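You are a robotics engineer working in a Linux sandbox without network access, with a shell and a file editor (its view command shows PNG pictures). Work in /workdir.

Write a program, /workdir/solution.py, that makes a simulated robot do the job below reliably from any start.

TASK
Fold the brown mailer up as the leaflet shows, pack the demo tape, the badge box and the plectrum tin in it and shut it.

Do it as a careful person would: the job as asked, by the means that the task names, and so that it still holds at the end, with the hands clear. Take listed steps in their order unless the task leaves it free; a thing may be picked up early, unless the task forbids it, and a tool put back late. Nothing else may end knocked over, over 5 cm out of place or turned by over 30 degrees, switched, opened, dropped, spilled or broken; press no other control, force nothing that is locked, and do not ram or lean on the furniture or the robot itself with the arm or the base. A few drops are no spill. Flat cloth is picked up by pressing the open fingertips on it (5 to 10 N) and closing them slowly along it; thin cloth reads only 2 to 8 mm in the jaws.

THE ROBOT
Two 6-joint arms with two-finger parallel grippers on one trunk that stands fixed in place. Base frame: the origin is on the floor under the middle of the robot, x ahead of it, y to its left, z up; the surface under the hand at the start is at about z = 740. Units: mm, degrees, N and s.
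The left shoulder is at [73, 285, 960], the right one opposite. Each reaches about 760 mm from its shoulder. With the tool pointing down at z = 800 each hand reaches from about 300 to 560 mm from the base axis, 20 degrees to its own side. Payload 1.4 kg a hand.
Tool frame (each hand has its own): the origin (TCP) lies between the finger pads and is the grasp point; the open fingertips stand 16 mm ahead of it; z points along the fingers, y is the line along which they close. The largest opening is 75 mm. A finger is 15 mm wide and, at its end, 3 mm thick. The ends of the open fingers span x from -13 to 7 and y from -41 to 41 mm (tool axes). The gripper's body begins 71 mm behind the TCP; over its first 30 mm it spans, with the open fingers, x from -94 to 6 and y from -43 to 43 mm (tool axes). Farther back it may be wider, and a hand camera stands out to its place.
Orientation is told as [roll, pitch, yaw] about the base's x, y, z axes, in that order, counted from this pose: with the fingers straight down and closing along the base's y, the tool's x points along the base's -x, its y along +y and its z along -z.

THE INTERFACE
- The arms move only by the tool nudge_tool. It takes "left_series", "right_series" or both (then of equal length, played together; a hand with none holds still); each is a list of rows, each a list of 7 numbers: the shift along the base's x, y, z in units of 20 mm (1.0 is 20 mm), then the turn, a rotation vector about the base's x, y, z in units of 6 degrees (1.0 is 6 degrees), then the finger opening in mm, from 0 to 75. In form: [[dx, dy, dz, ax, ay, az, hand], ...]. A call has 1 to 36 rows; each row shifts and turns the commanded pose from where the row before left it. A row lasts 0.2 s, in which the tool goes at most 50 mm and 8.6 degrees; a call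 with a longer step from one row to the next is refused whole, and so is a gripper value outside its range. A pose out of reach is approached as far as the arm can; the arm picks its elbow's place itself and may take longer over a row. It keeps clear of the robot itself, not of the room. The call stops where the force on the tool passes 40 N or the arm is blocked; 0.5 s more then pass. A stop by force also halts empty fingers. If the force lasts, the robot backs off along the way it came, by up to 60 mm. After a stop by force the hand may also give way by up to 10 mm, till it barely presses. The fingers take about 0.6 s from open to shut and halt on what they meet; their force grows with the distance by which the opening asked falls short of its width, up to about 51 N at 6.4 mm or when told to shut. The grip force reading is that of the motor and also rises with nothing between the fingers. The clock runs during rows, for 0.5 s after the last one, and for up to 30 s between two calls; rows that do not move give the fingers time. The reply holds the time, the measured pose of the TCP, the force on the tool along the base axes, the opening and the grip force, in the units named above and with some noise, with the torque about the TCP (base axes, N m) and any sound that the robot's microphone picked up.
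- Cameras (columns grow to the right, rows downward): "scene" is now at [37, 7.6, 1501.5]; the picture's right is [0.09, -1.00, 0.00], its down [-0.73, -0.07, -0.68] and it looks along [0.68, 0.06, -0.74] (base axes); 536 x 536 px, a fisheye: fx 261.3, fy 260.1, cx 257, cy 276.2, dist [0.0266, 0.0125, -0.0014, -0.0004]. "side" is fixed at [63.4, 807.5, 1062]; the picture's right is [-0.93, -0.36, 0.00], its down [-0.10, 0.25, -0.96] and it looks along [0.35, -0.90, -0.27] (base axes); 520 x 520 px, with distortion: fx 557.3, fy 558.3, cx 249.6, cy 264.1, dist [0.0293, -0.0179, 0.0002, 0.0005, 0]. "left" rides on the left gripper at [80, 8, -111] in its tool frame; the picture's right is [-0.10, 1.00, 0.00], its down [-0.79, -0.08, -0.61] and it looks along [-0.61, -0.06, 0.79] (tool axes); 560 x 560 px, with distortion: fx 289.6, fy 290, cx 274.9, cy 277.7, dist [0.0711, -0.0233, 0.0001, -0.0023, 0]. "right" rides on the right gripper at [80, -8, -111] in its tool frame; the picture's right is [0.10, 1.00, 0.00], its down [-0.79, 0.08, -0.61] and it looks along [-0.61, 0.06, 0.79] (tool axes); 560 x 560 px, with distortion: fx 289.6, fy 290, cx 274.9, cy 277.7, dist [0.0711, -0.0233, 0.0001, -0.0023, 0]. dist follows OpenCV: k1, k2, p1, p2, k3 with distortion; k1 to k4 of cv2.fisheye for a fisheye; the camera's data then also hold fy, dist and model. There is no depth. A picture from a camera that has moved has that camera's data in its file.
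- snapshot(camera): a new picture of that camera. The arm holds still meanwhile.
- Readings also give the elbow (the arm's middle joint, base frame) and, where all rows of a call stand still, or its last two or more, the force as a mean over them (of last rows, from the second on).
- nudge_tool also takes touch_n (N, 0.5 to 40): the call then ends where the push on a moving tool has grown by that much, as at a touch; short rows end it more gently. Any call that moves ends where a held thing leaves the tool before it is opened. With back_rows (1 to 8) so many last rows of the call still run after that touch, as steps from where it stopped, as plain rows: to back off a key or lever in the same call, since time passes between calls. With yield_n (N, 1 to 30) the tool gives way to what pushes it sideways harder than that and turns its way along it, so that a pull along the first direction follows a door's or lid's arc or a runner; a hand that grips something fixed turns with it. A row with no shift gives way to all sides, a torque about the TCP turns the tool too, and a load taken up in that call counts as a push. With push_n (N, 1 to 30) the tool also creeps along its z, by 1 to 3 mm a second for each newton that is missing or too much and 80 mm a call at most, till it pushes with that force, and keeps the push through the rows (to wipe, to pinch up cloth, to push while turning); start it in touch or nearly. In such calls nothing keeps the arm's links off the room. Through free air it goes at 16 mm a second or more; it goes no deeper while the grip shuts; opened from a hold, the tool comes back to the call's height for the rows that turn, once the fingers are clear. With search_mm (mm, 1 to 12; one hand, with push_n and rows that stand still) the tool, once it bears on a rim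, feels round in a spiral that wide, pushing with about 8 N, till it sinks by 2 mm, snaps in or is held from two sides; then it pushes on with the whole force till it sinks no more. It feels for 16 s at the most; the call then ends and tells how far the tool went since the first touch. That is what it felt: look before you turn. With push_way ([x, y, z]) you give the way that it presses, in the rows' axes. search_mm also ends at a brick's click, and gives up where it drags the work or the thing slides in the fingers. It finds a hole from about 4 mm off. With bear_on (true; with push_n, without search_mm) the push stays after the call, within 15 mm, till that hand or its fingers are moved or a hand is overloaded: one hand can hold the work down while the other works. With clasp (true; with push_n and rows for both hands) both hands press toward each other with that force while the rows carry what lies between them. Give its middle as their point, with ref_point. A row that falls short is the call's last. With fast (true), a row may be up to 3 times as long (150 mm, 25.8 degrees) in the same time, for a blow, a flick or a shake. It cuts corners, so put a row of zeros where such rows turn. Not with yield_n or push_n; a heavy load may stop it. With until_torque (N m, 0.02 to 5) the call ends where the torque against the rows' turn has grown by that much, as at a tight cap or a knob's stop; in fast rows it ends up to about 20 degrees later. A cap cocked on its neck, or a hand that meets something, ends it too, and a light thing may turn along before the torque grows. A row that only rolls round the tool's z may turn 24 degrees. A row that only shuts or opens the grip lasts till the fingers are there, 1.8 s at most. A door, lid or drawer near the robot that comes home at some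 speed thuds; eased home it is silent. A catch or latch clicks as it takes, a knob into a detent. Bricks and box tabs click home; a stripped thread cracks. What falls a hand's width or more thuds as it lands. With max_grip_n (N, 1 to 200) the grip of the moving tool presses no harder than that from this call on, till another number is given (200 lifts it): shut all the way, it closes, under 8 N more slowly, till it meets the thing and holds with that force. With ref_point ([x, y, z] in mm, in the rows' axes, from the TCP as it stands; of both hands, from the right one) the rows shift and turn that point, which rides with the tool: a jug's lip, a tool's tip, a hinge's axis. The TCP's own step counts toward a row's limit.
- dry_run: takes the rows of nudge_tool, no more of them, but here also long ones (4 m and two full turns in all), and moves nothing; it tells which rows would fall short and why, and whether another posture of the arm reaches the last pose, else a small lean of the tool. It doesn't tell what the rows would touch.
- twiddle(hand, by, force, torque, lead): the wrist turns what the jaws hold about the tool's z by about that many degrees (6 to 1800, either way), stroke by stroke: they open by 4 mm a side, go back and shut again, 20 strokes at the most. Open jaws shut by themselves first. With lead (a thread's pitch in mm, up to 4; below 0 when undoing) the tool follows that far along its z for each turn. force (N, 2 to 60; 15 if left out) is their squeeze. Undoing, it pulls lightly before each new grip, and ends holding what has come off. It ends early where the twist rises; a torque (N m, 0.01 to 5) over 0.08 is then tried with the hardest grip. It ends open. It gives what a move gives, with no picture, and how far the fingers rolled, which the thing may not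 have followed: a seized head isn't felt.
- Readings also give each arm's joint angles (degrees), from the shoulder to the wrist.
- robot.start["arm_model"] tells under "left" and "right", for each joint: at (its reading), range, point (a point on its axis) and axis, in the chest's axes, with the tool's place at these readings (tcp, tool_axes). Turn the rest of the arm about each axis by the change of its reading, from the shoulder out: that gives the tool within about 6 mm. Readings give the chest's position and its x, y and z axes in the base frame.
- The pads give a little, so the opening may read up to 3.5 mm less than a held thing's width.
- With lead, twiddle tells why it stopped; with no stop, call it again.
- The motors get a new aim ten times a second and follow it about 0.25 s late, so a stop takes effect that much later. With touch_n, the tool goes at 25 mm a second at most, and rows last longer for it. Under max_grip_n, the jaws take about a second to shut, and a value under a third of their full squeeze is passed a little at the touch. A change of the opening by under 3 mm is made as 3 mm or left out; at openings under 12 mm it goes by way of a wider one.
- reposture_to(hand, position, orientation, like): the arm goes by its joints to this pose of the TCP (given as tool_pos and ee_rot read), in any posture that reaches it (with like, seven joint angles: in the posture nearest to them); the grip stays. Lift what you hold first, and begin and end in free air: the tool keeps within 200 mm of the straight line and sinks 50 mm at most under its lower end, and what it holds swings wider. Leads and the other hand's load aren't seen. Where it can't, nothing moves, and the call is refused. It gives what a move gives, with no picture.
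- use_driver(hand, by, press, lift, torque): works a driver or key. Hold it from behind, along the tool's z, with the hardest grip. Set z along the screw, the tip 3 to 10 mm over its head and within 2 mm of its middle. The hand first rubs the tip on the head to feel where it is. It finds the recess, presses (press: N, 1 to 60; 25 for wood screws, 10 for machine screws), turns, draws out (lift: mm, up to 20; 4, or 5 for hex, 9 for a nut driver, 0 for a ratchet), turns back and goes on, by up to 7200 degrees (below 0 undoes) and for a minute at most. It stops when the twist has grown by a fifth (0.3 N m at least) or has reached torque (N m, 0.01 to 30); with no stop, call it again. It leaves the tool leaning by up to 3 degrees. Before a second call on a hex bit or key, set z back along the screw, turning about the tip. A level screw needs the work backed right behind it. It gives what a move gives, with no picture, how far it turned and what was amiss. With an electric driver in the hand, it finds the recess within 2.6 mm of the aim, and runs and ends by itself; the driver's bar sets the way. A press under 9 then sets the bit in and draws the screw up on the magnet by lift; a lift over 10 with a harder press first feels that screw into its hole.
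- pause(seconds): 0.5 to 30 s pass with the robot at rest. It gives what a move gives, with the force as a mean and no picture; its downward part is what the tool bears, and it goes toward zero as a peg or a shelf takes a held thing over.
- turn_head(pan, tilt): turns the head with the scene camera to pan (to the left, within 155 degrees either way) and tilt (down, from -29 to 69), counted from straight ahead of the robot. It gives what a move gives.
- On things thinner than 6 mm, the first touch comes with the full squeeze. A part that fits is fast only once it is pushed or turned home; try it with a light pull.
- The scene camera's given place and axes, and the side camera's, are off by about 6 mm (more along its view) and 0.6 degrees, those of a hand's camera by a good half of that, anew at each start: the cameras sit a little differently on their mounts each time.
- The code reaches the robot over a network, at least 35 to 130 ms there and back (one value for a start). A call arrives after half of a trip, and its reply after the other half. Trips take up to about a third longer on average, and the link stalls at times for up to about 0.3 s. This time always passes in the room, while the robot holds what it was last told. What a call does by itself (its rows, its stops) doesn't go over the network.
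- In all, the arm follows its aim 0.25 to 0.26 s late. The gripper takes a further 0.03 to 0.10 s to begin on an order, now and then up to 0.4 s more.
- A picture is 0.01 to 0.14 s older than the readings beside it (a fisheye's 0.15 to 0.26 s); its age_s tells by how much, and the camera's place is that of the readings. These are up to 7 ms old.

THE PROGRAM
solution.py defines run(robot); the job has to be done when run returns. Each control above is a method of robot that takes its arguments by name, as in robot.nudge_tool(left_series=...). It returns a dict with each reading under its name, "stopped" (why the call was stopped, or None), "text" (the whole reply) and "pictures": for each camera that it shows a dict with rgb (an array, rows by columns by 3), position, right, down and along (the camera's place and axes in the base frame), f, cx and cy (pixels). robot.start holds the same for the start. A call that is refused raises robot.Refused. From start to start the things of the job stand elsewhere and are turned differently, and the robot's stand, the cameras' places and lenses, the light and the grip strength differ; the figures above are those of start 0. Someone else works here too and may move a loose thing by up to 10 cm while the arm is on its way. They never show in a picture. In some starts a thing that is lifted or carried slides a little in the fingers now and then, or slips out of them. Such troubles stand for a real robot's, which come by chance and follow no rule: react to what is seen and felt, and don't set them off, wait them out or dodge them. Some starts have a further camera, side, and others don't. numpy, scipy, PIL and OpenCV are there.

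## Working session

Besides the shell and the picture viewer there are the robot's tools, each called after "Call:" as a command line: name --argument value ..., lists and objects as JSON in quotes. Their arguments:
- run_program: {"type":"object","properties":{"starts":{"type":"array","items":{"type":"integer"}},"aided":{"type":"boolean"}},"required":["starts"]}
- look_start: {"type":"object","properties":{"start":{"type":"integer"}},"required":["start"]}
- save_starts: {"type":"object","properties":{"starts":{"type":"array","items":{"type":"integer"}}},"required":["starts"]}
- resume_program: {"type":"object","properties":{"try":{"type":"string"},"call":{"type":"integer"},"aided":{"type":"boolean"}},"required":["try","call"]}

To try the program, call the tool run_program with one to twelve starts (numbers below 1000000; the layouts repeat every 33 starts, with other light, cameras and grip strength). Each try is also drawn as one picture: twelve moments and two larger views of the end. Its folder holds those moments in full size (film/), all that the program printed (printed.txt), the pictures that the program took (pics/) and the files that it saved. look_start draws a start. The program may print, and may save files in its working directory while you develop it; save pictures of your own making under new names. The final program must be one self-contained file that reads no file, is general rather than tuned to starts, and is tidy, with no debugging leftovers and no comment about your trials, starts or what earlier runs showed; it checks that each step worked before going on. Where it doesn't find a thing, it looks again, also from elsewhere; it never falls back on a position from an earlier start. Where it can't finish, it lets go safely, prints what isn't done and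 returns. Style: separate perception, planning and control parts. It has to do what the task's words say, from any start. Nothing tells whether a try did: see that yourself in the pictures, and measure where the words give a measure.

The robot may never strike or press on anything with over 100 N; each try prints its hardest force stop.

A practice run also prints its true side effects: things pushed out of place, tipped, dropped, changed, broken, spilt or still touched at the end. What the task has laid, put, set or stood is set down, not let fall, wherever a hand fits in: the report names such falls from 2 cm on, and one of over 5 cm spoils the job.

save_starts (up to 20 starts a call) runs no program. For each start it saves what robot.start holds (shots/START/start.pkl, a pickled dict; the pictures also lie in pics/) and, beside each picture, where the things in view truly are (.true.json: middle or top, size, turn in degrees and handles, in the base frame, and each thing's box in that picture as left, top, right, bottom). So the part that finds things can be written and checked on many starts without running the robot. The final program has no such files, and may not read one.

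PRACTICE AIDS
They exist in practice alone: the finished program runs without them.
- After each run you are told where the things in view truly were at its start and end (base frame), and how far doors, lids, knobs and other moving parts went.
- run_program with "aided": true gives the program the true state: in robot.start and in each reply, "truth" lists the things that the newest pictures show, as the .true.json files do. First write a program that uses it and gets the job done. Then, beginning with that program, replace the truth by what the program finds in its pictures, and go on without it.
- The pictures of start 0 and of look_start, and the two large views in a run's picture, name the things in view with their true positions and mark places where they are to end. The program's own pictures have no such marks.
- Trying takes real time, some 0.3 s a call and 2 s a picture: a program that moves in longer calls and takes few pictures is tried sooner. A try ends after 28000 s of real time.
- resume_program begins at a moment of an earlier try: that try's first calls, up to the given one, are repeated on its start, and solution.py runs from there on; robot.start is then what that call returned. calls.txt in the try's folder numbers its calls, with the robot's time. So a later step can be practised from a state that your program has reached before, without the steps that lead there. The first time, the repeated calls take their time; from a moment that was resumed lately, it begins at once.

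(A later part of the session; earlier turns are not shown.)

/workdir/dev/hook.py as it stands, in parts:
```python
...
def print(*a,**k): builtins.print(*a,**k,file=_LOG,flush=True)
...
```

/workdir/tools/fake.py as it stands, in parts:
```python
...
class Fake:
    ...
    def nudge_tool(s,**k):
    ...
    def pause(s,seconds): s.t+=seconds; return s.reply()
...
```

```bash
cd /workdir; sed -n 300,406p src/c_plan.py
```

```text
                                                   (122, -74, 1))]
        self.overfold = [[self.bend(*key)] for key in ((130, -90, 0), (140, -76, 4), (146, -70, 8))]
        self.ease = [self.on_lid(*key).but(force=-2 * UP) for key in ((130, -66), (110, -58), (85, -48))]

    @staticmethod
    def station(side):
        return 410, -95 * side, -90 + 68 * side

    def on_front(self, mailer):
        return Way(*mailer.pinch('front', (-20 * self.side, -104.5), (-0.2 * self.side, -1), (-self.side, 0)))

    def on_lid(self, back, lid):
        c, n = cos_sin(35)
        shape = self.mailer.bent({'back': back, 'lid': lid})
        return Way(*shape.pinch('lid', (-104 * self.side, 197), (-self.side * n, c), (-self.side, 0)))

    def under(self, y, height, **how):
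        return Way(self.mailer.at('lid', -100 * self.side, y, height - CARD / 2), self.R, pad=self.pad, **how)

    def bend(self, back, lid, down=0):
        """The grip on the lid at these angles, with the load that both creases take there."""
        shape = self.mailer.bent({'back': back, 'lid': lid})
        lid_moment = np.clip(0.004 * lid, -0.2, 0.2)
        push = (min(0.004 * back + 0.03, 0.22) - lid_moment) / 0.073
        if back <= 115:
            force = push * shape.way('back', 0, 0, 1) - down * shape.way('back', 0, 1)
        else:
            force = -(push / cos_sin(180 - back)[0] + down) * UP
        return self.on_lid(back, lid).but(force=force, torque=lid_moment * shape.way('base', 1, 0),
                                          at=shape.at('back', -90 * self.side, 129.5))


class Drag:
    """A hand takes the standing front wall by its middle and draws the mailer toward a station."""

    def __init__(self, mailer, station):
        self.mailer, self.station = mailer, station
        choices = itertools.product(itertools.product(SIDE, (1, -1), (0, -20, 20)), (1, 0.75, 0.5, 0.3))
        grip, share = max(choices, key=lambda choice: self.rating(*choice))
        self.hand, self.grip, self.result = grip[0], self.held(grip, 0), mailer.toward(station, share)
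        count = 2 + int(share * offset_from(mailer, station)[1] / 10)
        self.track = [self.held(grip, share * k / count).but(force=0.5 * UP, step=15) for k in range(1, count + 1)]

    def held(self, grip, share):
        (_, camera, lean), front = grip, self.mailer.angles['front']
        c, n = cos_sin(lean)
        moved = self.mailer.toward(self.station, share).bent({'front': front + (87 - front) * min(2 * share, 1)})
        return Way(*moved.pinch('front', (0, -104.5), (n, -c), (camera, 0)))

    def rating(self, grip, share):
        first, middle, last = (self.held(grip, s) for s in (0, share / 2, share))
        worst = leeway(grip[0], first.back(60), first, middle, last, last.back(60))
        return min(worst, 25) + 30 * share - abs(grip[2]) / 10 if worst > 8 else worst - 100


class EarFold:
    """A hand takes an ear by its faces, from above, and turns it in; the other holds the far side flap down."""

    def __init__(self, mailer, wall, side):
        self.mailer, self.wall, self.side, self.ear = mailer, wall, side, (wall + ' ear', side)
        self.hold = pressing(Way(mailer.at('base', -200 * side, -20, CARD / 2),
                                 tool_axes(mailer.way('base', -0.2 * side, -0.1, 1), vec(-1, 0, 0))), 18)
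        self.toward_wall, self.lean, upright = {'front': (-1, 10, 88), 'back': (1, 22, 90)}[wall]
        now = mailer.angles[self.ear]
        grip = self.held(max(now, 15), upright)
        around = Way(self.held(now, mailer.angles[wall], 108).p + mailer.way('base', 0, 3 * self.toward_wall), grip.R)
        self.approach = [around.but(70 * UP, opening=40), around.but(step=15)]
        self.take = [grip.but(opening=0, rows=5)]
        self.fold = [self.held(angle, upright).but(rows=1) for angle in np.linspace(max(now, 15), 152, 21)[1:]]
        self.ease = [self.held(angle, upright).but(rows=1) for angle in np.linspace(152, 95, 9)[1:]]
        self.leave = [self.ease[-1].but(opening=30, rows=3), self.ease[-1].but(70 * UP, rows=None)]

    def held(self, angle, wall_angle, y=105):
        c, n = cos_sin(self.lean)
        s, t = self.side, self.toward_wall
        shape = self.mailer.bent({self.ear: angle, self.wall: wall_angle})
        return Way(*shape.pinch(self.ear, (120 * s, y * t), (s * n, t * c), (s * t, 0)))


def side_tool(mailer, side, outward, frontward):
    """Orientation for work on a side wall: leaning out and toward the front, the camera toward the front."""
    front = mailer.way('base', 0, -1)
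    upright = leaning(frontward, front, mailer.way('base', 0, 0, 1))
    return tool_axes(leaning(outward, mailer.way('base', side, 0), upright), front)


class SideFold:
    """One hand tips the mailer by its far side so that the other gets under a side flap.

    That hand rolls the flap over the ears, takes the doubled wall between its fingers and pushes its tabs home.
    """

    def __init__(self, mailer, side):
        self.mailer, self.side = mailer, side
        self.anchor = self.far_side(mailer)
        upright = mailer.bent({'back': 90})
        self.tip_up = [self.far_side(upright).but(force=-5 * UP, rows=5),
                       self.far_side(upright.tipped(('outer', -side), 9)).but(
                           force=-2 * UP, torque=0.1 * mailer.way('base', 0, -side), rows=4)]
        self.set_down = [self.far_side(upright).but(rows=4),
                         self.far_side(mailer.bent({'back': 91})).but(force=-12 * UP, rows=5)]
        self.approach = [self.under(275, 80, opening=0)]
        self.scoop = [self.under(262, 22), self.under(255, 14, step=8), self.under(217, 14, step=15)]
        push, roll, astride = self.push, self.roll, self.astride
        self.pad = pad_toward(side_tool(mailer, side, 0, 18), mailer.way('base', -side, 0))
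        self.fold = [[push(20, 12, 55, 0.5, -5, 18), push(42, 15, 50, 1, 5, 25), push(66, 16, 38, 1.2, 15, 35),
                      push(85, 22, 25, 1.2, opening=56, pad=self.pad, rows=6)],
```

```bash
cd /workdir; cut -c1-200 runs/070_start13/log.txt | sed -n 1,140p
```

```text
== 0 find the mailer sim 0 real 0
2 pose_both @=408,77,6 dem=469,474,775,-79 bad=336,-187,749,-54 ple=514,-131,748,-92 
3 ITEM demo tape scene (4,14,2) 
3 ITEM badge box scene (-2,11,-1) 
3 ITEM plectrum tin scene (-2,11,3) 
59 CAL 7 [2.  1.6 0. ] left [ 0.1 -0.   0.1 -0.2  1.5  3. ] [ 1.6  0.9 -3. ] right [ 0.   0.1  0.   0.9 -0.6  3.1] [ 9.5 -2.2 -2.4]
== 59 make room for it sim 92 real 133
61 ITEM badge box scene (2,-4,-1) 
63 ITEM plectrum tin scene (3,-2,3) 
65 ITEM demo tape scene (-1,2,3) 
66 look r(-99,-257,84) F(-1,0,-1) e(-1,2,-1) r(0,0,-0) w75.0  
67 ITEM badge box right (3,0,1) 
68 take r(-98,-254,4) F(0,-1,1) e(-1,1,-1) r(0,0,-0) w75.0  
69 grip r(-98,-255,4) F(1,1,-0) e(-1,0,-1) r(0,0,-0) w55.4  
70 carry r(-96,-255,36) F(-0,0,-1) e(0,0,-1) r(0,-0,-0) w48.9 bad=337,-188,781,-54,T1 
71 carry r(-133,-536,37) F(-1,1,-0) e(-1,1,1) r(-0,0,-0) w48.9 bad=330,-470,783,-1 
72 carry r(-133,-536,3) F(-0,-0,2) e(-1,1,-2) r(-0,0,-0) w48.9 bad=329,-470,749,0 
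73 leave r(-131,-537,83) F(-0,-1,-1) e(1,1,-2) r(0,0,0) w74.8  
75 ITEM badge box scene (5,-8,-0) 
76 look r(85,-242,81) F(-3,-0,-0) e(0,-1,-0) r(0,0,-0) w74.8  
77 ITEM plectrum tin right (2,0,0) 
78 take r(84,-219,3) F(0,-0,1) e(-1,-1,-1) r(-0,0,-0) w74.8  
79 grip r(85,-219,4) F(0,0,-1) e(-0,-1,0) r(-0,-0,-0) w46.8  
80 carry r(85,-219,32) F(-0,-0,-1) e(-1,-1,-4) r(-0,0,-0) w41.3 ple=514,-131,777,-92 
81 carry r(66,-558,34) F(-2,1,-1) e(-1,1,-1) r(0,0,0) w41.3 ple=531,-472,781,-180 
82 carry r(65,-557,2) F(1,0,4) e(-1,2,-1) r(0,0,0) w41.3 ple=530,-472,748,-180 
83 leave r(67,-557,83) F(1,-1,-0) e(0,2,-1) r(0,0,0) w75.0  
85 ITEM plectrum tin scene (6,-6,1) 
89 SURVEY 651/678=0.96 0.1s d (-1,1,-0)  
== 89 fold the front wall sim 145 real 194
90 approach l(92,252,-3) F(1,-0,5) e(-4,0,-1) r(0,1,0) w0.0 r(-3,-144,-2) F(-0,-1,6) e(-2,-2,-0) r(-1,1,-0) w0.0  
91 shove l(80,241,-3) F(2,1,1) e(5,4,-1) r(1,-1,0) w0.0 r(-3,-137,-1) F(-1,-4,4) e(-3,-22,-0) r(-4,1,-1) w0.0 @=407,75,6 
92 shove l(84,238,-3) F(-1,3,4) e(-9,17,-1) r(3,2,0) w0.0 r(-0,-123,-2) F(2,0,2) e(6,3,-0) r(0,-1,0) w0.0 @=366,-98,1 
93 shove l(108,232,85) F(-0,0,1) e(-0,2,-4) r(0,0,-0) w0.0 r(-4,-142,88) F(-0,1,-1) e(2,1,-1) r(0,0,0) w0.0 @=365,-98,1 
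97 SURVEY 624/670=0.93 0.1s d (0,1,0)  
98 attempt l(25,14,-5) F(-1,3,23) e(-6,5,-6) r(2,1,0) w0.0  
101 GLANCE 337/402=0.84 0.1s d (1,1,1)  
102 approach r(-26,-106,85) F(2,-1,0) e(1,-0,-1) r(-0,-0,-0) w74.8  
103 catch r(-26,-126,-1) F(-1,-6,2) e(1,2,1) r(0,0,-0) w75.0  
104 lift r(-25,-89,41) F(-0,2,-1) e(3,28,2) r(6,-0,1) w74.8 front=8 
105 start_over r(-26,-127,47) F(2,1,0) e(2,3,-0) r(1,0,0) w74.8  
106 catch r(-27,-125,-1) F(-1,-5,0) e(0,4,1) r(1,0,-0) w75.0  
107 lift r(-28,-108,38) F(-1,-5,-1) e(-0,9,-1) r(2,0,-0) w75.0 front=41 
108 start_over r(-29,-142,11) F(1,-1,-1) e(-2,2,0) r(0,1,0) w74.8 front=17 
110 fold r(-28,-118,4) F(1,-1,-1) e(-1,-1,0) r(-0,0,-0) w0.0 front=14  <stopped in row 6 (right hand): the held thing left the tool; the commanded pose is now the measured one>
111 fold r(-28,-59,54) F(2,-4,-2) e(0,-0,-1) r(0,-0,-0) w0.0 front=89 
112 fold r(-29,-17,36) F(0,-5,6) e(-0,-4,1) r(-0,0,-1) w0.0 front=138 fear+=-6 fear-=-6 
113 fold r(-29,-12,29) F(0,-9,13) e(-0,-8,9) r(0,1,-1) w0.0 front=146 fear+=-24 fear-=-24 
115 leave r(-28,-95,93) F(1,1,-1) e(0,-2,-0) r(-0,-0,0) w0.0 front=85 fear+=-13 fear-=-13 
116 lift_off l(25,16,102) F(-1,0,-2) e(-5,7,-7) r(2,1,0) w0.0  
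120 SURVEY 609/692=0.88 0.1s d (-0,1,0) front-0 fear++13 fear-+13  
== 120 fold the back wall sim 207 real 282
121 pinch r(-22,-61,47) F(0,0,1) e(-2,-1,-1) r(-0,0,-0) w50.3  
122 pinch r(-21,-62,47) F(-0,-1,0) e(-1,-1,-1) r(-0,0,-0) w2.4 front=84 
123 approach r(-14,-61,72) F(-2,-1,0) e(2,3,2) r(1,-1,0) w2.4 l(-109,252,105) F(0,1,1) e(-6,4,-10) r(1,2,1) w75.0 outer+=7 @=416,-97,-21 T11 
124 scoop l(-111,210,4) F(1,1,-2) e(-7,6,-7) r(2,1,1) w75.0  
125 set_down r(-24,-59,107) F(-0,-0,-2) e(-0,-2,-1) r(-0,-0,-0) w50.0 front=85 back=1 outer+=0 wing-=1 @=410,-102,-22 T2 
126 hold r(-8,-18,-1) F(-1,-2,24) e(-4,-3,-2) r(-1,1,-0) w0.0 back=4 lid=2 wing-=2 @=410,-103,-22 
128 GLANCE 142/223=0.64 0.1s d (3,-2,0) fear++13 fear-+13  
129 take l(-112,164,88) F(-5,4,4) e(-8,8,-7) r(1,2,2) w2.0 back=29 lid=20 wing-=4 @=410,-103,-23 
130 fold l(-109,153,104) F(-4,9,3) e(-8,13,-7) r(2,2,3) w2.1 back=39 lid=13 @=410,-103,-22 
131 fold l(-113,138,115) F(-6,14,10) e(-9,22,-8) r(3,3,3) w2.1 back=50 lid=6 bear+=1 wing-=5 @=411,-104,-23 
132 fold l(-110,144,113) F(1,-1,-1) e(-7,48,-10) r(7,3,5) w2.0 front=84 back=46 lid=10 wing-=6 @=411,-107,-22  <stopped in row 2 (left hand): the force on the tool passed its limit at 40 N (the readin
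Starting over: stopped in row 2 (left hand): the force on the tool passed its limit at 40 N (the readings are from after the stop); the commanded pose is now the measured one.
133 back_out l(-144,162,158) F(1,-0,-0) e(0,-7,3) r(-2,-0,-1) w27.0 back=12 top+=1 wing-=1 
134 back_out r(-21,-26,58) F(1,1,-0) e(-3,-1,-2) r(-0,0,0) w0.0 front=80 back=13 @=411,-106,-22 T13 
135 pose_both lid=4 inner+=1 
138 SURVEY 556/863=0.64 0.3s d (-0,-1,0) front+9 back-13 lid+0 fear++13 fear-+13  
139 pinch r(-24,-61,44) F(0,1,0) e(-4,-3,-4) r(-1,0,0) w49.6  
140 pinch r(-25,-53,44) F(-0,-1,-0) e(-4,-3,-4) r(-1,0,0) w2.1 front=78 @=408,-113,-21 T13 
141 approach r(-18,-55,68) F(-1,-1,-1) e(-2,-2,-2) r(-0,-0,0) w2.0 l(-109,240,125) F(-1,1,1) e(-1,-6,1) r(-2,0,-1) w74.8 front=79 outer+=6 @=414,-103,-22 T16 
142 scoop l(-109,203,18) F(2,1,-1) e(-1,-5,3) r(-1,-0,-1) w74.8  
143 set_down r(-25,-52,104) F(-1,0,-1) e(-2,-3,-4) r(-1,0,-0) w49.7 front=78 back=18 lid=5 outer+=0 @=407,-105,-22 T9 
144 hold r(-9,-15,-1) F(-0,-2,25) e(-7,-4,-3) r(-1,1,1) w0.0 back=16 @=407,-106,-22 
146 GLANCE 168/220=0.76 0.1s d (2,-1,0) front+12 fear++13 fear-+13  
147 take l(-105,153,94) F(0,0,-1) e(-3,-5,-1) r(-1,0,-1) w2.1 back=43 lid=4 wing-=0 
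148 fold l(-105,140,107) F(-0,4,-3) e(-3,-1,-5) r(-0,1,-0) w2.1 back=53 lid=-2 wing-=1 
149 fold l(-107,119,117) F(-3,5,-2) e(-4,2,-5) r(-0,1,0) w2.2 back=68 lid=-16 wing-=2 
150 fold l(-107,92,120) F(-2,6,5) e(-5,-2,-3) r(-1,1,-0) w2.1 back=93 lid=-44 wing-=1 
151 fold l(-107,74,115) F(-0,3,5) e(-5,-2,-4) r(-1,1,-0) w2.1 back=109 lid=-61 
152 fold l(-108,65,105) F(0,0,10) e(-6,3,-7) r(0,1,-1) w2.1 back=120 lid=-72 wing-=-1 
153 lift_off r(-7,-14,104) F(-0,-1,-1) e(-5,-3,-4) r(-1,1,0) w0.0 lid=-73 wing+=1 
154 attempt r(21,-138,234) F(0,0,-1) e(-3,-2,-5) r(-1,-0,0) w0.0 lid=-74 
155 overfold l(-107,60,93) F(2,-1,6) e(-5,-0,-7) r(-0,0,-1) w2.1 back=129 lid=-90 
156 overfold l(-108,32,100) F(0,0,8) e(-7,2,-7) r(-0,2,-0) w2.1 back=139 lid=-76 bear-=-4 wing-=0 @=406,-106,-22 
157 overfold l(-109,16,101) F(-3,1,14) e(-8,4,-5) r(0,3,-0) w2.1 back=142 lid=-67 bear-=-10 
159 ease l(-106,116,109) F(0,0,1) e(-5,-4,-4) r(-1,1,-0) w2.0 back=84 lid=-47 bear-=-8 @=407,-108,-21 
160 let_go l(-136,152,146) F(1,-1,-2) e(-2,-7,4) r(-2,-1,-1) w49.6 back=76 lid=-45 
161 pose_both bear+=-8 
164 SURVEY 632/756=0.84 0.2s d (-1,-0,0) back-1 lid+1 fear++13 bear++8 fear-+13 bear-+8  
== 164 turn the right ears in sim 295 real 416
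165 drag l(-259,438,359) F(1,-0,0) e(-4,-6,1) r(-2,-0,-1) w49.6  
166 pinch r(-4,-70,43) F(1,0,1) e(-3,-4,-4) r(-1,0,0) w50.3  
167 pinch r(-3,-64,44) F(-0,0,-0) e(-3,-1,-3) r(-0,0,0) w2.2 front=80 back=74 @=405,-111,-20 
168 track r(-4,-57,45) F(-0,-1,-0) e(-1,-2,-3) r(-1,0,0) w2.2 front=88 back=69 @=385,-59,-55 
169 let_go r(-4,-63,107) F(1,0,-0) e(-1,-5,-1) r(-1,0,0) w50.3 front=85 
173 SURVEY 676/815=0.83 0.1s d (0,-0,1) fear++13 bear++8 fear-+13 bear-+8  
174 drag l(-404,209,360) F(-1,-0,-1) e(3,-6,2) r(-1,-1,-1) w49.6  
175 pinch r(1,-64,44) F(-0,0,-0) e(-0,-4,-4) r(0,-0,0) w50.3  
176 pinch r(-0,-59,44) F(1,2,-0) e(-0,-2,-4) r(1,-0,0) w2.2 @=382,-60,-53 
177 track r(-1,-59,45) F(2,-0,0) e(1,-2,-3) r(1,-0,0) w2.2 front=86 @=366,-3,-90 T1 
178 let_go r(-2,-62,104) F(1,1,-0) e(-0,-2,-4) r(1,-0,0) w49.8 front=85 @=366,-3,-90 
182 SURVEY 641/855=0.75 0.1s d (-1,0,1) fear++13 bear++8 fear-+13 bear-+8  
183 attempt l(-199,-31,-1) F(-0,0,15) e(1,-7,-2) r(-1,-1,0) w0.0  
185 GLANCE 431/563=0.77 0.1s d (-1,-0,1) fear++13 bear++8 fear-+13 bear-+8  
186 approach r(122,-66,46) F(-0,-2,1) e(1,-3,-5) r(-1,-0,0) w39.8  
187 take r(121,-43,46) F(2,-2,2) e(1,-7,-3) r(-1,0,0) w2.0 front=89 fear+=18 bear+=-7 inner-=1 @=357,-4,-92 
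188 fold r(58,-40,46) F(-3,1,1) e(-2,-8,-3) r(-1,-0,-0) w2.0 back=68 fear+=154 @=358,-4,-92 
190 ease r(83,-21,47) F(-3,3,0) e(-1,-7,-3) r(-1,-0,0) w2.0 fear+=98 
191 leave r(86,-19,115) F(-0,0,-1) e(1,-4,-4) r(-0,-1,0) w30.0 front=85 fear+=88 
192 approach r(116,88,44) F(-0,-0,1) e(1,-4,-4) r(1,-0,-0) w40.0 back=56 wing+=-2 
193 take r(118,52,55) F(2,-1,7) e(2,-7,7) r(-0,0,-0) w2.0 back=88 bear+=12 inner-=0 @=358,-4,-91 
194 fold r(61,44,56) F(5,-3,5) e(5,-6,7) r(-1,-1,-0) w2.0 back=89 lid=-46 bear+=149 
196 ease r(86,29,56) F(2,-2,8) e(3,-6,7) r(-0,-1,-1) w2.0 bear+=93 
197 leave r(86,30,115) F(1,-1,-3) e(3,-4,-4) r(-0,-1,-0) w30.0 back=76 bear+=86 
198 lift_off l(-196,-23,112) F(0,0,-1) e(4,-3,3) r(-1,-2,0) w0.0  
202 SURVEY 729/831=0.88 0.2s d (0,-0,0) fear+-5 bear++2 fear-+13 bear-+8  
== 202 turn the left ears in sim 388 real 550
203 attempt r(202,-24,-0) F(1,1,23) e(2,-4,-2) r(-0,-1,0) w0.0 top+=0 inner+=0 
205 GLANCE 472/533=0.89 0.1s d (1,-1,0) fear-+13 bear-+8  
206 approach l(-115,-65,52) F(-0,1,2) e(4,-2,1) r(2,-1,1) w40.0  
207 take l(-114,-51,53) F(-2,-2,2) e(4,-7,4) r(1,-1,1) w2.0 front=87 top+=-1 inner+=1 fear-=15 @=355,-4,-90 
208 fold l(-62,-43,53) F(-0,1,0) e(-4,-5,4) r(-3,1,1) w2.0 front=90 back=75 fear-=152 
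210 ease l(-85,-28,53) F(2,1,0) e(-1,-8,3) r(-2,-0,0) w2.0 front=88 fear-=96 
211 leave l(-81,-23,120) F(1,0,-1) e(3,-3,1) r(-1,-1,0) w30.0 front=85 fear-=87 
212 approach l(-113,75,53) F(-1,-0,1) e(5,-3,3) r(-2,0,-1) w40.0 back=63 wing-=-1 
213 take l(-113,52,57) F(-1,3,3) e(5,1,9) r(-1,-1,-1) w2.0 back=88 bear-=14 @=356,-4,-91 
214 fold l(-63,42,58) F(-3,-0,3) e(-6,-2,9) r(1,1,-0) w2.0 back=92 lid=-45 bear-=152 
216 ease l(-84,30,57) F(-1,0,3) e(-0,3,9) r(1,-1,0) w2.0 back=90 bear-=96 
217 leave l(-81,26,123) F(0,-0,-1) e(3,-2,4) r(-0,-2,-0) w30.0 back=77 bear-=87 
218 lift_off r(201,-20,104) F(0,-0,-0) e(1,-3,-4) r(-0,-0,-0) w0.0  
219 pose_both wing+=-1 
222 SURVEY 797/845=0.94 0.3s d (0,0,1) fear--8 bear-+3  
== 222 roll the left wall sim 440 real 636
223 drag r(398,-25,356) F(-0,0,-0) e(0,-4,-3) r(-1,-1,-0) w0.0  
224 pinch l(6,-62,51) F(1,-0,0) e(5,-2,3) r(-2,1,-0) w50.0  
225 pinch l(6,-59,51) F(1,0,0) e(5,-1,3) r(-2,0,-0) w2.7 front=87 back=76 @=354,-4,-91 
226 track l(5,-56,53) F(-1,-2,-0) e(5,-3,5) r(-2,1,0) w2.7 front=88 back=75 @=377,-1,-90 T1 
227 let_go l(3,-62,110) F(-2,-1,-0) e(4,-4,2) r(-2,0,1) w50.4 front=86 @=378,-2,-90 
231 SURVEY 871/945=0.92 0.1s d (-0,1,0) fear--8  
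```

```bash
cd /workdir; cut -c1-200 runs/070_start13/log.txt | sed -n 141,400p
```

```text
232 pinch r(88,37,50) F(0,1,1) e(1,-5,-4) r(-0,-1,-0) w40.0  
233 pinch r(88,37,51) F(1,-0,0) e(-0,-4,-4) r(-0,-1,-0) w2.1 front=85 bear+=89 @=378,-1,-90 
234 approach r(93,24,42) F(-0,1,1) e(0,-5,-6) r(-0,-1,0) w2.1 l(-273,-8,82) F(0,0,0) e(5,-3,2) r(-0,-2,-1) w0.0 back=91 bear+=90 outer+=8 top+=0 @=376,-4,-90 T8 
235 scoop l(-216,-5,16) F(0,1,-1) e(5,-4,2) r(-0,-2,-0) w0.0 outer-=1 @=376,-5,-89 T8 
236 set_down r(86,21,40) F(0,0,11) e(2,-5,-8) r(-1,-0,-1) w2.1 bear+=91 outer+=0 outer-=10 top-=6 inner-=6 @=377,-5,-89 
238 GLANCE 219/269=0.81 0.1s d (-0,0,0) fear--7 outer--10  
239 fold l(-80,18,128) F(-1,1,0) e(6,-4,5) r(0,-2,-1) w55.6 back=92 bear+=92 fear-=90 bear-=90 outer-=90 top-=9 inner-=8 @=376,-5,-89 
240 fold l(-44,20,97) F(-2,0,2) e(2,-3,0) r(-0,-1,-1) w55.6 top-=55 inner-=14 
241 fold l(-56,24,40) F(-1,-0,3) e(1,1,6) r(1,-0,-1) w35.1 back=91 top-=66 inner-=80 
242 squeeze l(-79,23,29) F(-1,1,3) e(1,1,5) r(1,-0,-1) w25.3 inner-=96 @=376,-6,-89 
243 squeeze l(-86,24,30) F(3,3,-5) e(-0,-2,-4) r(-1,-0,-0) w8.4 outer+=1 top-=65 inner-=115 @=374,-4,-88 T1 
244 push_home l(-86,23,28) F(-0,-0,1) e(-0,-4,0) r(-0,-1,-0) w9.1 @=373,-4,-88 
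245 push_home l(-87,22,23) F(-1,-1,12) e(-0,-2,5) r(0,-0,-0) w9.2 top-=67 inner-=112 @=374,-4,-89 
246 push_home l(-87,22,20) F(-1,-6,22) e(-1,-3,3) r(0,-0,0) w9.4 top-=79 inner-=101 
247 leave l(-73,24,97) F(-0,0,-2) e(2,-2,2) r(-0,-1,-1) w29.5 outer+=0 inner-=100 @=374,-4,-88 heard: click, click
248 attempt l(-236,9,241) F(-0,-0,-0) e(6,-3,3) r(-1,-2,-0) w29.5 front=88 inner-=101 
249 let_go r(87,-3,96) F(-1,2,-0) e(2,-2,-5) r(-0,-1,-0) w35.1 bear+=86 
253 SURVEY 839/925=0.91 0.2s d (-1,0,0) back+0 fear--10 outer-+2 top-+14 inner--11  
== 253 roll the right wall sim 504 real 750
254 pinch l(-81,-10,44) F(1,1,0) e(6,-5,2) r(-1,-2,-1) w39.6  
255 pinch l(-88,-10,43) F(0,-1,0) e(5,-5,1) r(-1,-2,-0) w8.7 @=374,-10,-88 T1 
256 approach l(-94,-10,43) F(1,1,-1) e(5,-5,1) r(-1,-2,-1) w8.7 r(270,-7,76) F(-1,-0,0) e(-0,-3,-4) r(-0,-1,0) w0.0 @=373,-9,-88 T10 
257 scoop r(213,-7,10) F(1,1,0) e(1,-3,-4) r(-0,-1,0) w0.0  
258 set_down l(-89,-11,42) F(-1,0,11) e(3,-6,-0) r(-1,-1,-0) w8.7 outer+=9 top+=6 inner+=5 @=374,-9,-88 T1 
260 GLANCE 248/322=0.77 0.1s d (-0,1,1) outer+-9 fear--10 top-+13 inner--11  
261 fold r(85,18,119) F(1,0,-0) e(1,-5,-5) r(-1,-1,0) w55.6 fear+=90 bear+=90 outer+=90 top+=7 inner+=6 
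262 fold r(50,21,91) F(3,-0,1) e(5,-1,-6) r(0,-1,-1) w55.4 top+=64 inner+=13 
263 fold r(58,20,31) F(-0,0,3) e(2,-2,-3) r(-0,-1,-1) w34.2 fear+=91 top+=99 inner+=53 top-=78 inner-=102 @=374,-8,-88 
264 squeeze r(79,20,29) F(1,-5,9) e(-0,0,5) r(1,-1,-1) w25.2 fear+=90 top+=97 inner+=65 @=375,-8,-87 
265 squeeze r(88,21,32) F(-1,1,-1) e(-2,2,-2) r(1,-0,-1) w8.5 top+=68 inner+=112 top-=79 @=376,-6,-87 
266 push_home r(88,20,31) F(1,-1,6) e(-2,1,3) r(1,0,-0) w8.5 top-=78 
267 push_home r(87,21,23) F(1,-4,18) e(-2,1,5) r(2,-0,-0) w9.4 top+=82 inner+=98 heard: click, click
268 push_home r(88,18,19) F(1,-6,27) e(-1,-1,2) r(1,-1,-0) w9.5 top+=91 inner+=90 
269 leave r(82,17,92) F(1,-0,-2) e(3,-3,-3) r(0,-1,-0) w29.7 top+=90 inner+=89 top-=79 
270 attempt r(235,-13,234) F(-1,-1,0) e(-0,-3,-5) r(0,-1,0) w29.7 front=89 
271 let_go l(-84,-30,102) F(0,0,-1) e(6,-3,3) r(-0,-2,-0) w34.7 top-=78 
275 SURVEY 773/846=0.91 0.2s d (-0,-0,0) back+0 fear+-6 outer+-0 top+-1 inner++1 fear--10 top-+15 inner--12  
== 275 pack the badge box sim 548 real 837
276 drag l(-400,-31,359) F(0,0,0) e(7,-4,0) r(-0,-2,-1) w34.7  
277 pinch r(0,-61,43) F(-0,1,1) e(-0,-5,-5) r(1,-0,0) w49.7  
278 pinch r(0,-56,42) F(1,-0,1) e(1,-4,-6) r(1,-1,0) w2.2 back=90 @=371,-6,-86 
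279 track r(-0,-59,42) F(2,-2,1) e(1,-5,-6) r(0,-0,0) w2.2 @=418,-2,-89 T2 
280 let_go r(-1,-62,103) F(0,-0,-0) e(-0,-6,-5) r(0,-0,0) w50.1 @=416,-2,-89 
284 SURVEY 783/841=0.93 0.1s d (1,0,-0) fear+-6 fear--10 top-+15 inner--12  
285 look r(474,-116,76) F(-1,-0,1) e(1,-5,-6) r(-0,-0,0) w75.0  
286 ITEM badge box right (4,-0,-0) 
287 take r(468,-98,-0) F(1,-1,3) e(1,-6,-5) r(-1,-1,0) w75.0  
288 grip r(467,-96,-0) F(-1,-1,1) e(1,-4,-5) r(-0,-1,0) w57.4  
289 carry r(467,-96,31) F(1,0,-1) e(0,-5,-5) r(-0,-1,0) w48.9 bad=330,-471,780,0 
Starting over: the right hand has no hold of the badge box.
290 back_out r(466,-110,91) F(-0,-0,1) e(-0,-3,-4) r(-0,-1,-0) w73.9 bad=330,-470,749,0 
294 SURVEY 773/837=0.92 0.1s d (1,1,0) fear+-6 fear--10 top-+15 inner--12  
295 look r(41,-32,185) F(1,-1,0) e(2,-3,-5) r(0,-1,0) w73.9  
296 INBOX badge box False (466,-94,8) 89 0 
297 look r(240,-45,234) F(1,1,1) e(1,-3,-5) r(-0,-1,0) w73.9  
299 ITEM badge box scene (4,-8,-0) 
300 look r(474,-115,76) F(-0,-0,1) e(0,-4,-6) r(-0,-0,-0) w73.9  
301 ITEM badge box right (3,-1,1) 
302 take r(467,-97,-0) F(1,-1,4) e(0,-6,-5) r(-1,-1,0) w73.8  
303 grip r(468,-97,-0) F(-1,-1,0) e(0,-5,-5) r(-1,-1,0) w57.7  
304 carry r(468,-96,31) F(-1,-0,-1) e(1,-5,-5) r(-0,-1,0) w48.9 bad=330,-471,781,1 
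Starting over: the right hand has no hold of the badge box.
305 back_out r(467,-110,91) F(-1,0,-1) e(-0,-3,-4) r(-0,-1,0) w73.9 bad=331,-472,749,1 
309 SURVEY 776/839=0.92 0.2s d (1,1,-0) fear+-6 fear--10 top-+15 inner--12  
310 look r(40,-34,184) F(1,-2,0) e(1,-4,-6) r(0,-1,0) w73.9  
311 INBOX badge box False (468,-93,8) -90 0 
312 look r(240,-48,234) F(1,1,1) e(1,-6,-5) r(-0,-1,0) w73.9  
314 ITEM badge box scene (4,-7,-1) 
315 look r(473,-115,77) F(-1,1,1) e(-2,-4,-5) r(-0,-1,0) w73.9  
316 ITEM badge box right (3,0,0) 
317 take r(468,-97,-0) F(-0,0,4) e(0,-6,-5) r(-1,-1,-0) w73.8  
318 grip r(469,-96,-0) F(-1,-1,1) e(1,-6,-5) r(-0,-1,-0) w53.8  
319 carry r(469,-95,31) F(0,-1,-1) e(0,-5,-5) r(-0,-1,-0) w48.9 bad=331,-472,781,1 
320 carry r(32,-20,92) F(1,0,0) e(3,-5,-7) r(-1,-1,0) w48.9 bad=402,-34,841,1,T1 
321 carry r(30,-20,3) F(-1,-2,4) e(1,-5,-4) r(-1,-1,0) w48.9 bad=403,-33,752,1 
322 leave r(29,-18,111) F(-0,-0,-1) e(1,-3,-6) r(-0,-1,-0) w58.0 @=416,-3,-89 
323 exit r(222,-23,142) F(-1,3,1) e(-2,-4,-6) r(-0,-1,0) w58.0  
327 SURVEY 786/839=0.94 0.2s d (0,0,0) fear+-6 fear--10 top-+15 inner--12  
328 look r(41,-33,184) F(1,-1,-2) e(1,-4,-6) r(0,-1,0) w58.0  
329 INBOX badge box True (30,-14,11) -90 0 
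330 look r(237,-48,232) F(1,2,-0) e(-1,-5,-6) r(-0,-1,0) w58.0  
== 330 pack the plectrum tin sim 648 real 959
331 look r(475,88,76) F(0,-0,0) e(-2,-3,-5) r(-0,-1,0) w74.9  
332 ITEM plectrum tin right (2,2,0) 
333 take r(469,103,-1) F(0,-0,2) e(0,-5,-5) r(-0,-1,0) w74.8  
334 grip r(469,103,-0) F(-1,1,-0) e(-0,-5,-4) r(-0,-1,0) w58.8  
335 carry r(469,100,26) F(-1,-0,-1) e(-1,-8,-9) r(-1,-0,0) w41.2 ple=527,-471,765,-180 
Starting over: the right hand has no hold of the plectrum tin.
336 back_out r(469,88,87) F(-0,1,-2) e(-0,-5,-7) r(-0,-1,0) w66.1 ple=527,-471,748,-180 
340 SURVEY 775/831=0.93 0.1s d (1,1,0) fear+-6 fear--10 top-+15 inner--12  
341 look r(40,-31,184) F(1,-3,-1) e(1,-2,-6) r(0,-1,0) w66.1  
342 INBOX plectrum tin False (470,103,7) 89 0 
343 look r(240,-47,233) F(0,2,0) e(2,-5,-6) r(0,-1,0) w66.1  
345 ITEM plectrum tin scene (7,-6,2) 
346 look r(474,82,76) F(-2,-3,0) e(-2,-7,-5) r(-0,-1,-0) w75.0  
347 ITEM plectrum tin right (4,1,0) 
348 take r(470,102,-1) F(1,0,2) e(2,-5,-5) r(-0,-1,0) w75.0  
349 grip r(469,102,-0) F(-0,1,-0) e(1,-5,-4) r(-0,-1,0) w54.9  
350 carry r(468,100,27) F(1,0,-2) e(-0,-7,-9) r(-1,-1,0) w41.3 ple=526,-471,770,-179 
Starting over: the right hand has no hold of the plectrum tin.
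351 back_out r(468,85,85) F(-0,-1,-1) e(-1,-6,-9) r(-1,-0,-0) w66.4 ple=527,-474,748,-179 
355 SURVEY 777/833=0.93 0.2s d (1,0,0) fear+-6 fear--10 top-+15 inner--12  
356 look r(41,-33,183) F(0,-1,-2) e(1,-4,-7) r(-0,-1,0) w66.4  
357 INBOX plectrum tin False (473,103,7) -90 0 
358 look r(239,-47,234) F(0,2,-0) e(1,-5,-5) r(0,-1,0) w66.4  
360 ITEM plectrum tin scene (7,-6,1) 
361 look r(480,85,71) F(-1,-3,-0) e(-0,-4,-10) r(0,-1,0) w75.0  
362 ITEM plectrum tin right (2,1,0) 
363 take r(472,100,-1) F(0,1,2) e(1,-5,-5) r(-0,-1,0) w75.0  
364 grip r(473,100,-0) F(-0,1,0) e(1,-5,-4) r(-0,-1,-0) w58.9  
365 carry r(472,99,29) F(-0,-3,-1) e(1,-6,-7) r(-1,-1,-0) w23.0 ple=527,-477,748,-178 
Starting over: the right hand has no hold of the plectrum tin.
366 back_out r(470,85,84) F(-0,-1,0) e(-2,-4,-9) r(-1,-1,0) w48.0  
370 SURVEY 789/837=0.94 0.2s d (0,0,0) fear+-6 fear--10 top-+15 inner--12  
371 look r(40,-32,181) F(2,-1,-0) e(-0,-3,-9) r(0,-1,0) w48.0  
372 INBOX plectrum tin False (476,103,7) -89 0 
373 look r(238,-45,232) F(1,1,0) e(0,-3,-7) r(0,-1,0) w48.0  
375 ITEM plectrum tin scene (7,-6,1) 
376 look r(483,86,75) F(-1,-1,-1) e(-0,-3,-6) r(0,-1,0) w75.0  
377 ITEM plectrum tin right (3,1,0) 
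378 take r(476,101,-1) F(0,0,1) e(1,-4,-5) r(-0,-1,0) w74.9  
379 grip r(476,101,-1) F(-1,-4,0) e(1,-4,-4) r(-0,-1,0) w54.7  
380 carry r(475,100,26) F(0,-0,-1) e(0,-5,-9) r(-1,-1,0) w41.4 ple=526,-478,773,-177 
Starting over: the right hand has no hold of the plectrum tin.
381 back_out r(475,87,86) F(0,1,-1) e(-1,-3,-8) r(-0,-0,0) w66.4 ple=526,-477,748,-177 
385 SURVEY 787/841=0.94 0.2s d (0,0,0) fear+-6 fear--10 top-+15 inner--12  
386 look r(39,-33,183) F(0,-1,0) e(-1,-4,-7) r(-0,-1,0) w66.4  
387 INBOX plectrum tin False (476,102,7) -88 0 
388 look r(237,-45,232) F(1,2,-1) e(-0,-2,-7) r(0,-1,0) w66.4  
390 ITEM plectrum tin scene (6,-6,0) 
GIVING UP pack the plectrum tin it did not work in 4 attempts
END front=89 back=90 lid=-45 fear+=90 bear+=90 outer+=90 top+=90 inner+=89 wing+=-1 fear-=90 bear-=90 outer-=90 top-=78 inner-=102 wing-=-1 @=416,-3,-89 dem=469,474,775,-79 bad=403,-33,752,1 ple=526,-
```

```bash
cd /workdir; ls runs/070_start13 runs/069_start4; sed -n 108,113p runs/070_start13/calls.txt | cut -c1-400; cat src/a_geometry.py
```

```text
runs/069_start4:
calls.txt
film
film.png
log.txt
pics
printed.txt
rec.pkl
solution.py
state.pkl

runs/070_start13:
calls.txt
film
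film.png
log.txt
looks.pkl
pics
printed.txt
solution.py
steps.pkl
108 184.0 s nudge_tool
109 186.3 s nudge_tool
110 188.2 s nudge_tool
111 191.0 s nudge_tool
112 193.1 s nudge_tool
113 194.5 s nudge_tool
"""Fold the brown mailer, pack the demo tape, the badge box and the plectrum tin in it, and shut it.

The file has five parts: geometry, perception, planning, control and the job itself.
Lengths are in mm, angles in degrees, forces in N and torques in N m, all in the base frame
unless a name says otherwise.
"""
import copy
import itertools
import math
import re
from contextlib import contextmanager, suppress
from dataclasses import dataclass, field, replace
from functools import partial

import cv2
import numpy as np
from scipy.spatial import cKDTree
from scipy.spatial.distance import cdist
from scipy.spatial.transform import Rotation

# ======================================================================================
# Geometry: rotations, the arms, the mailer and the things to pack
# ======================================================================================


def vec(*values):
    return np.array(values, float)


def unit(v):
    return np.asarray(v, float) / np.linalg.norm(v)


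def cos_sin(angle):
    return math.cos(math.radians(angle)), math.sin(math.radians(angle))


def wrap(angle, period=360):
    return (angle + period / 2) % period - period / 2


def heading(v):
    return math.degrees(math.atan2(v[1], v[0]))


def rotation(rotvec):
    """Matrix of a rotation vector given in degrees."""
    return cv2.Rodrigues(np.radians(np.asarray(rotvec, float)))[0]


def rotvec_of(R):
    return np.degrees(Rotation.from_matrix(R).as_rotvec())


def rot_x(angle):
    return rotation((angle, 0, 0))


def rot_y(angle):
    return rotation((0, angle, 0))


def rot_z(angle):
    return rotation((0, 0, angle))


ZERO = vec(0, 0, 0)
UP = vec(0, 0, 1)
TABLE = 740.0

SIDE = {'left': 1, 'right': -1}
OTHER = {'left': 'right', 'right': 'left'}
TOOL_DOWN = np.diag([-1.0, 1.0, -1.0])
TIP = vec(0, 0, 16)
WRIST_TO_TCP = vec(44, 0, 166.3)
JOINT_RANGE = np.array([[-148, 173], [-88, 118], [14, 175], [-88, 88], [2, 178], [-118, 118]], float)


def shoulder(hand):
    return vec(60, 300 * SIDE[hand], 960)


def arm_chain(hand, q):
    """Pose of the TCP at joint angles q, with a point on each joint's axis and that axis."""
    s = SIDE[hand]
    R = rot_z(-s * q[0])
    points, axes = [shoulder(hand)], [-s * UP]
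    for link, angle in zip(((20, 0, 0), (0, 0, 264), (-60, 0, 245)), q[1:4]):
        points.append(points[-1] + R @ link)
        axes.append(R[:, 1])
        R = R @ rot_y(angle)
    wrist = points[-1] + 74 * R[:, 2]
    axes.append(-s * R[:, 0])
    R = R @ rot_x(-s * q[4])
    axes.append(R[:, 1])
    R = R @ rot_y(q[5]) @ rot_x(90 * s)
    return wrist + R @ WRIST_TO_TCP, R, np.array(points + [wrist, wrist]), np.array(axes)


def forward(hand, q):
    return arm_chain(hand, q)[:2]


def inverse(hand, p, R, stretch=False):
    """Joint angles that put the TCP at a pose. Out of reach: None, or with stretch the straight arm's."""
    s = SIDE[hand]
    wrist = p - R @ WRIST_TO_TCP - shoulder(hand)
    swing = heading(wrist)
    local = rot_z(-swing) @ R
    z = local[:, 2]
    pitch = math.degrees(math.atan2(z[0], z[2])) % 360
    side_tilt = math.degrees(math.atan2(math.hypot(z[0], z[2]), -s * z[1]))
    rest = (rot_y(pitch) @ rot_x(-s * side_tilt)).T @ local @ rot_x(-90 * s)
    c, n = cos_sin(pitch)
    out, up = math.hypot(wrist[0], wrist[1]) - 20 - 74 * n, wrist[2] - 74 * c
    upper, fore = 264, math.hypot(60, 245)
    bend = (out ** 2 + up ** 2 - upper ** 2 - fore ** 2) / (2 * upper * fore)
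    if abs(bend) > 1 and not stretch:
        return None
    bend = math.acos(max(-1, min(bend, 1)))
    lift = math.degrees(math.atan2(out, up) - math.atan2(fore * math.sin(bend), upper + fore * math.cos(bend)))
    elbow = math.degrees(bend + math.atan2(60, 245))
    return vec(-s * swing, lift, elbow, pitch - lift - elbow, side_tilt, heading((rest[0, 0], rest[0, 2])))


def reach_margin(hand, tip, R):
    """Degrees left to the nearest joint limit with the fingertips at a pose; negative out of reach."""
    q = inverse(hand, tip - R @ TIP, R)
    return -99 if q is None else min((q - JOINT_RANGE[:, 0]).min(), (JOINT_RANGE[:, 1] - q).min())


def joint_torques(hand, q, force, torque=ZERO, point=ZERO):
    """Joint torques with which a point of the tool exerts a force and a torque."""
    p, R, points, axes = arm_chain(hand, q)
    return np.cross(axes, p + R @ point - points) @ force / 1000 + axes @ torque


def weight_torques(hand, q):
    """Torques that the arm's own weight puts on its joints."""
    _, R, points, axes = arm_chain(hand, q)
    centres = np.vstack([(points[1:4] + points[2:5]) / 2, points[4] + 70 * R[:, 2]])
    carried = np.array([[1, 1, 1, 1], [1, 1, 1, 1], [0, 1, 1, 1], [0, 0, 1, 1], [0, 0, 0, 1], [0, 0, 0, 1]])
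    weights = carried * vec(1.4, 1.0, 0.5, 1.0) * 9.81
    levers = np.cross(centres[None] - points[:, None], -UP) / 1000
    return np.einsum('jk,jkc,jc->j', weights, levers, axes)


FINGER_BALLS = np.array([[0, 2, 10, 7], [-8, 4, -6, 13], [-18, 7, -26, 21], [-12, 10, -48, 20], [-50, 7, -48, 20],
                         [-80, 5, -56, 14]], float)
HAND_BALLS = np.array([[-15, 25, -72, 24], [-15, -25, -72, 24], [-72, 25, -72, 24], [-72, -25, -72, 24],
                       [-44, 0, -110, 36], [-44, 0, -150, 36], [-44, 0, -180, 38], [20, 0, -124, 10],
                       [50, 0, -124, 10], [88, 0, -122, 24]], float)


def arm_balls(hand, q, opening):
    """Balls (x, y, z, radius) that fill an arm, from the fingertips to the shoulder."""
    p, R, points, axes = arm_chain(hand, q)
    finger = FINGER_BALLS + (0, opening / 2, 0, 0)
    balls = np.vstack([finger, finger * (1, -1, 1, 1), HAND_BALLS])
    balls[:, :3] = p + balls[:, :3] @ R.T
    motor = points[4] + np.outer((45, 85), SIDE[hand] * axes[4])
    links = np.vstack([np.linspace(points[3], points[2], 6), np.linspace(points[2], points[1], 6)])
    return np.vstack([balls, np.c_[motor, np.full(2, 38)], np.c_[links, np.full(12, 48)]])


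def tool_axes(back, camera):
    """Tool orientation with the wrist toward `back` from the fingertips and the camera toward `camera`."""
    z = -unit(back)
    x = unit(camera - z * (camera @ z))
    return np.column_stack([x, np.cross(z, x), z])


CARD = 2.7
BOX_SIDES = (1, -1)
HAND_AT = {1: 'right', -1: 'left'}


def mailer_panels():
    """The flat blank: panel -> (parent, way from the base to its crease, distance of the crease, outline).

    The origin is the middle of the base, y points from the front wall to the lid, and the panels that
    come in pairs are keyed (name, side) with the side the sign of their x.
    """
    def mirrored(half):
        return half + [(-x, y) for x, y in half[::-1]]

    panels = {
        'base': (None, None, 0, mirrored([(90.5, -56.5), (90.5, 56.5)])),
        'front': ('base', (0, -1), 56.5,
                  mirrored([(3.6, -120.7), (6.7, -122.8), (9.5, -129.5), (86.3, -129.5), (86.3, -56.5)])),
        'back': ('base', (0, 1), 56.5, mirrored([(86.3, 56.5), (86.3, 129.5)])),
        'lid': ('back', (0, 1), 129.5, mirrored([(80, 129.5), (80, 239)])),
        'flap': ('lid', (0, 1), 239, mirrored([(75, 239), (75, 282.5), (70, 297), (60, 303), (52, 304.2)])),
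    }
    ear = [(87.5, 128), (114.3, 125.8), (139.5, 112), (139.5, 64.3), (135.8, 60.3), (87.5, 60.3)]
    inner = [(170.5, 54), (242.5, 51), (242.5, 41), (244.5, 38.5), (244.5, 21), (242.5, 19)]
    wing = [(80, 133.8), (90, 135.5), (100, 139), (111, 146), (122.5, 155.8), (133.8, 168.8), (142.6, 180.5),
            (142.6, 212), (80, 232.5)]
    for s in BOX_SIDES:
        for name, parent, crease, outline in (
                ('front ear', 'front', 87.5, [(x, -y) for x, y in ear]),
                ('back ear', 'back', 87.5, ear),
                ('outer', 'base', 90.5, [(90.5, -58), (164, -58), (164, 58), (90.5, 58)]),
                ('top', ('outer', s), 164, [(164, -55), (170.5, -55), (170.5, 55), (164, 55)]),
                ('inner', ('top', s), 170.5, inner + [(x, -y) for x, y in inner[::-1]]),
                ('wing', 'lid', 80, wing)):
            panels[name, s] = (parent, (s, 0), crease, [(s * x, y) for x, y in outline])
    return panels


PANELS = mailer_panels()


def hangs_on(panel, crease):
    """Whether a panel moves when that crease is folded."""
    return panel is not None and (panel == crease or hangs_on(PANELS[panel][0], crease))


class Mailer:
    """Where the mailer lies and how far each crease is folded (0 flat, 90 as in the shut box)."""

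    def __init__(self, x, y, yaw, angles=None):
        self.pos, self.yaw, self.R = vec(x, y, TABLE + CARD / 2), yaw, rot_z(yaw)
        self.angles = {**dict.fromkeys(PANELS, 0.0), **(angles or {})}
        self._frames = {}

    def _changed(self, **fields):
        other = copy.copy(self)
        other.__dict__.update(fields, _frames={})
        return other

    def bent(self, angles):
        return self._changed(angles={**self.angles, **angles})

    def placed(self, x, y, yaw):
        return Mailer(x, y, yaw, self.angles)

    def toward(self, place, share):
        """The mailer a share of the way to the place (x, y, yaw)."""
        x, y = self.pos[:2] + share * (vec(*place[:2]) - self.pos[:2])
        return self.placed(x, y, self.yaw + share * wrap(place[2] - self.yaw))

    def tipped(self, panel, angle):
        """The mailer tipped up about the crease of a panel of the base."""
        _, way, crease, _ = PANELS[panel]
        pivot = self.at('base', *(crease * vec(*way)))
        T = rotation(angle * np.cross(UP, self.way('base', *way)))
        return self._changed(R=T @ self.R, pos=pivot + T @ (self.pos - pivot))

    def frame(self, panel):
        """Rotation and offset that take a panel from the flat blank to where it is."""
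        parent, way, crease, _ = PANELS[panel]
        if parent is None:
            return self.R, self.pos
        if panel not in self._frames:
            R, p = self.frame(parent)
            T = rotation(self.angles[panel] * vec(way[1], -way[0], 0))
            hinge = crease * vec(*way, 0)
            self._frames[panel] = R @ T, p + R @ (hinge - T @ hinge)
        return self._frames[panel]

    def at(self, panel, x, y, z=0.0):
        R, p = self.frame(panel)
        return p + R @ (x, y, z)

    def way(self, panel, x, y, z=0.0):
        return self.frame(panel)[0] @ (x, y, z)

    def corners(self, panel):
        R, p = self.frame(panel)
        return p + np.array(PANELS[panel][3]) @ R[:, :2].T

    def local(self, point):
        return (point - self.pos) @ self.R

    def pinch(self, panel, point, back, camera):
        """Fingertip pose that holds a panel by its faces; back and camera are ways in that panel."""
        return self.at(panel, *point), tool_axes(self.way(panel, *back), self.way(panel, *camera))


TAPE, BADGE, TIN = 'demo tape', 'badge box', 'plectrum tin'
SIZES = {TAPE: vec(110, 17, 70), BADGE: vec(58, 50, 18), TIN: vec(62, 42, 17)}


@dataclass
class Item:
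    """A box-shaped thing: the middle of its foot and the heading of its long side."""
    name: str
    foot: np.ndarray
    yaw: float

    @property
    def size(self):
        return SIZES[self.name]

    def at(self, shares):
        """Points given as shares of its size: x and y from -0.5 to 0.5, z from 0 to 1."""
        return self.foot + (np.asarray(shares) * self.size) @ rot_z(self.yaw).T
```

```bash
cd /workdir; cp solution.py /tmp/sol_hook.py; cat > solution.py <<'E'
def run(robot):
    def show(r):
        print(r['stopped'], *[(k, r[k]) for k in r if k.endswith(('tool_pos','force','torque','ee_rot'))], sep='\n ')
    print(robot.start['text'])
    show(robot.pause(seconds=1))
    show(robot.nudge_tool(left_series=[[0,0,0,0,0,0,0]]*3))
    show(robot.nudge_tool(right_series=[[0,0,0,0,0,0,0]]*3))
E
```

```text
(no output)
```

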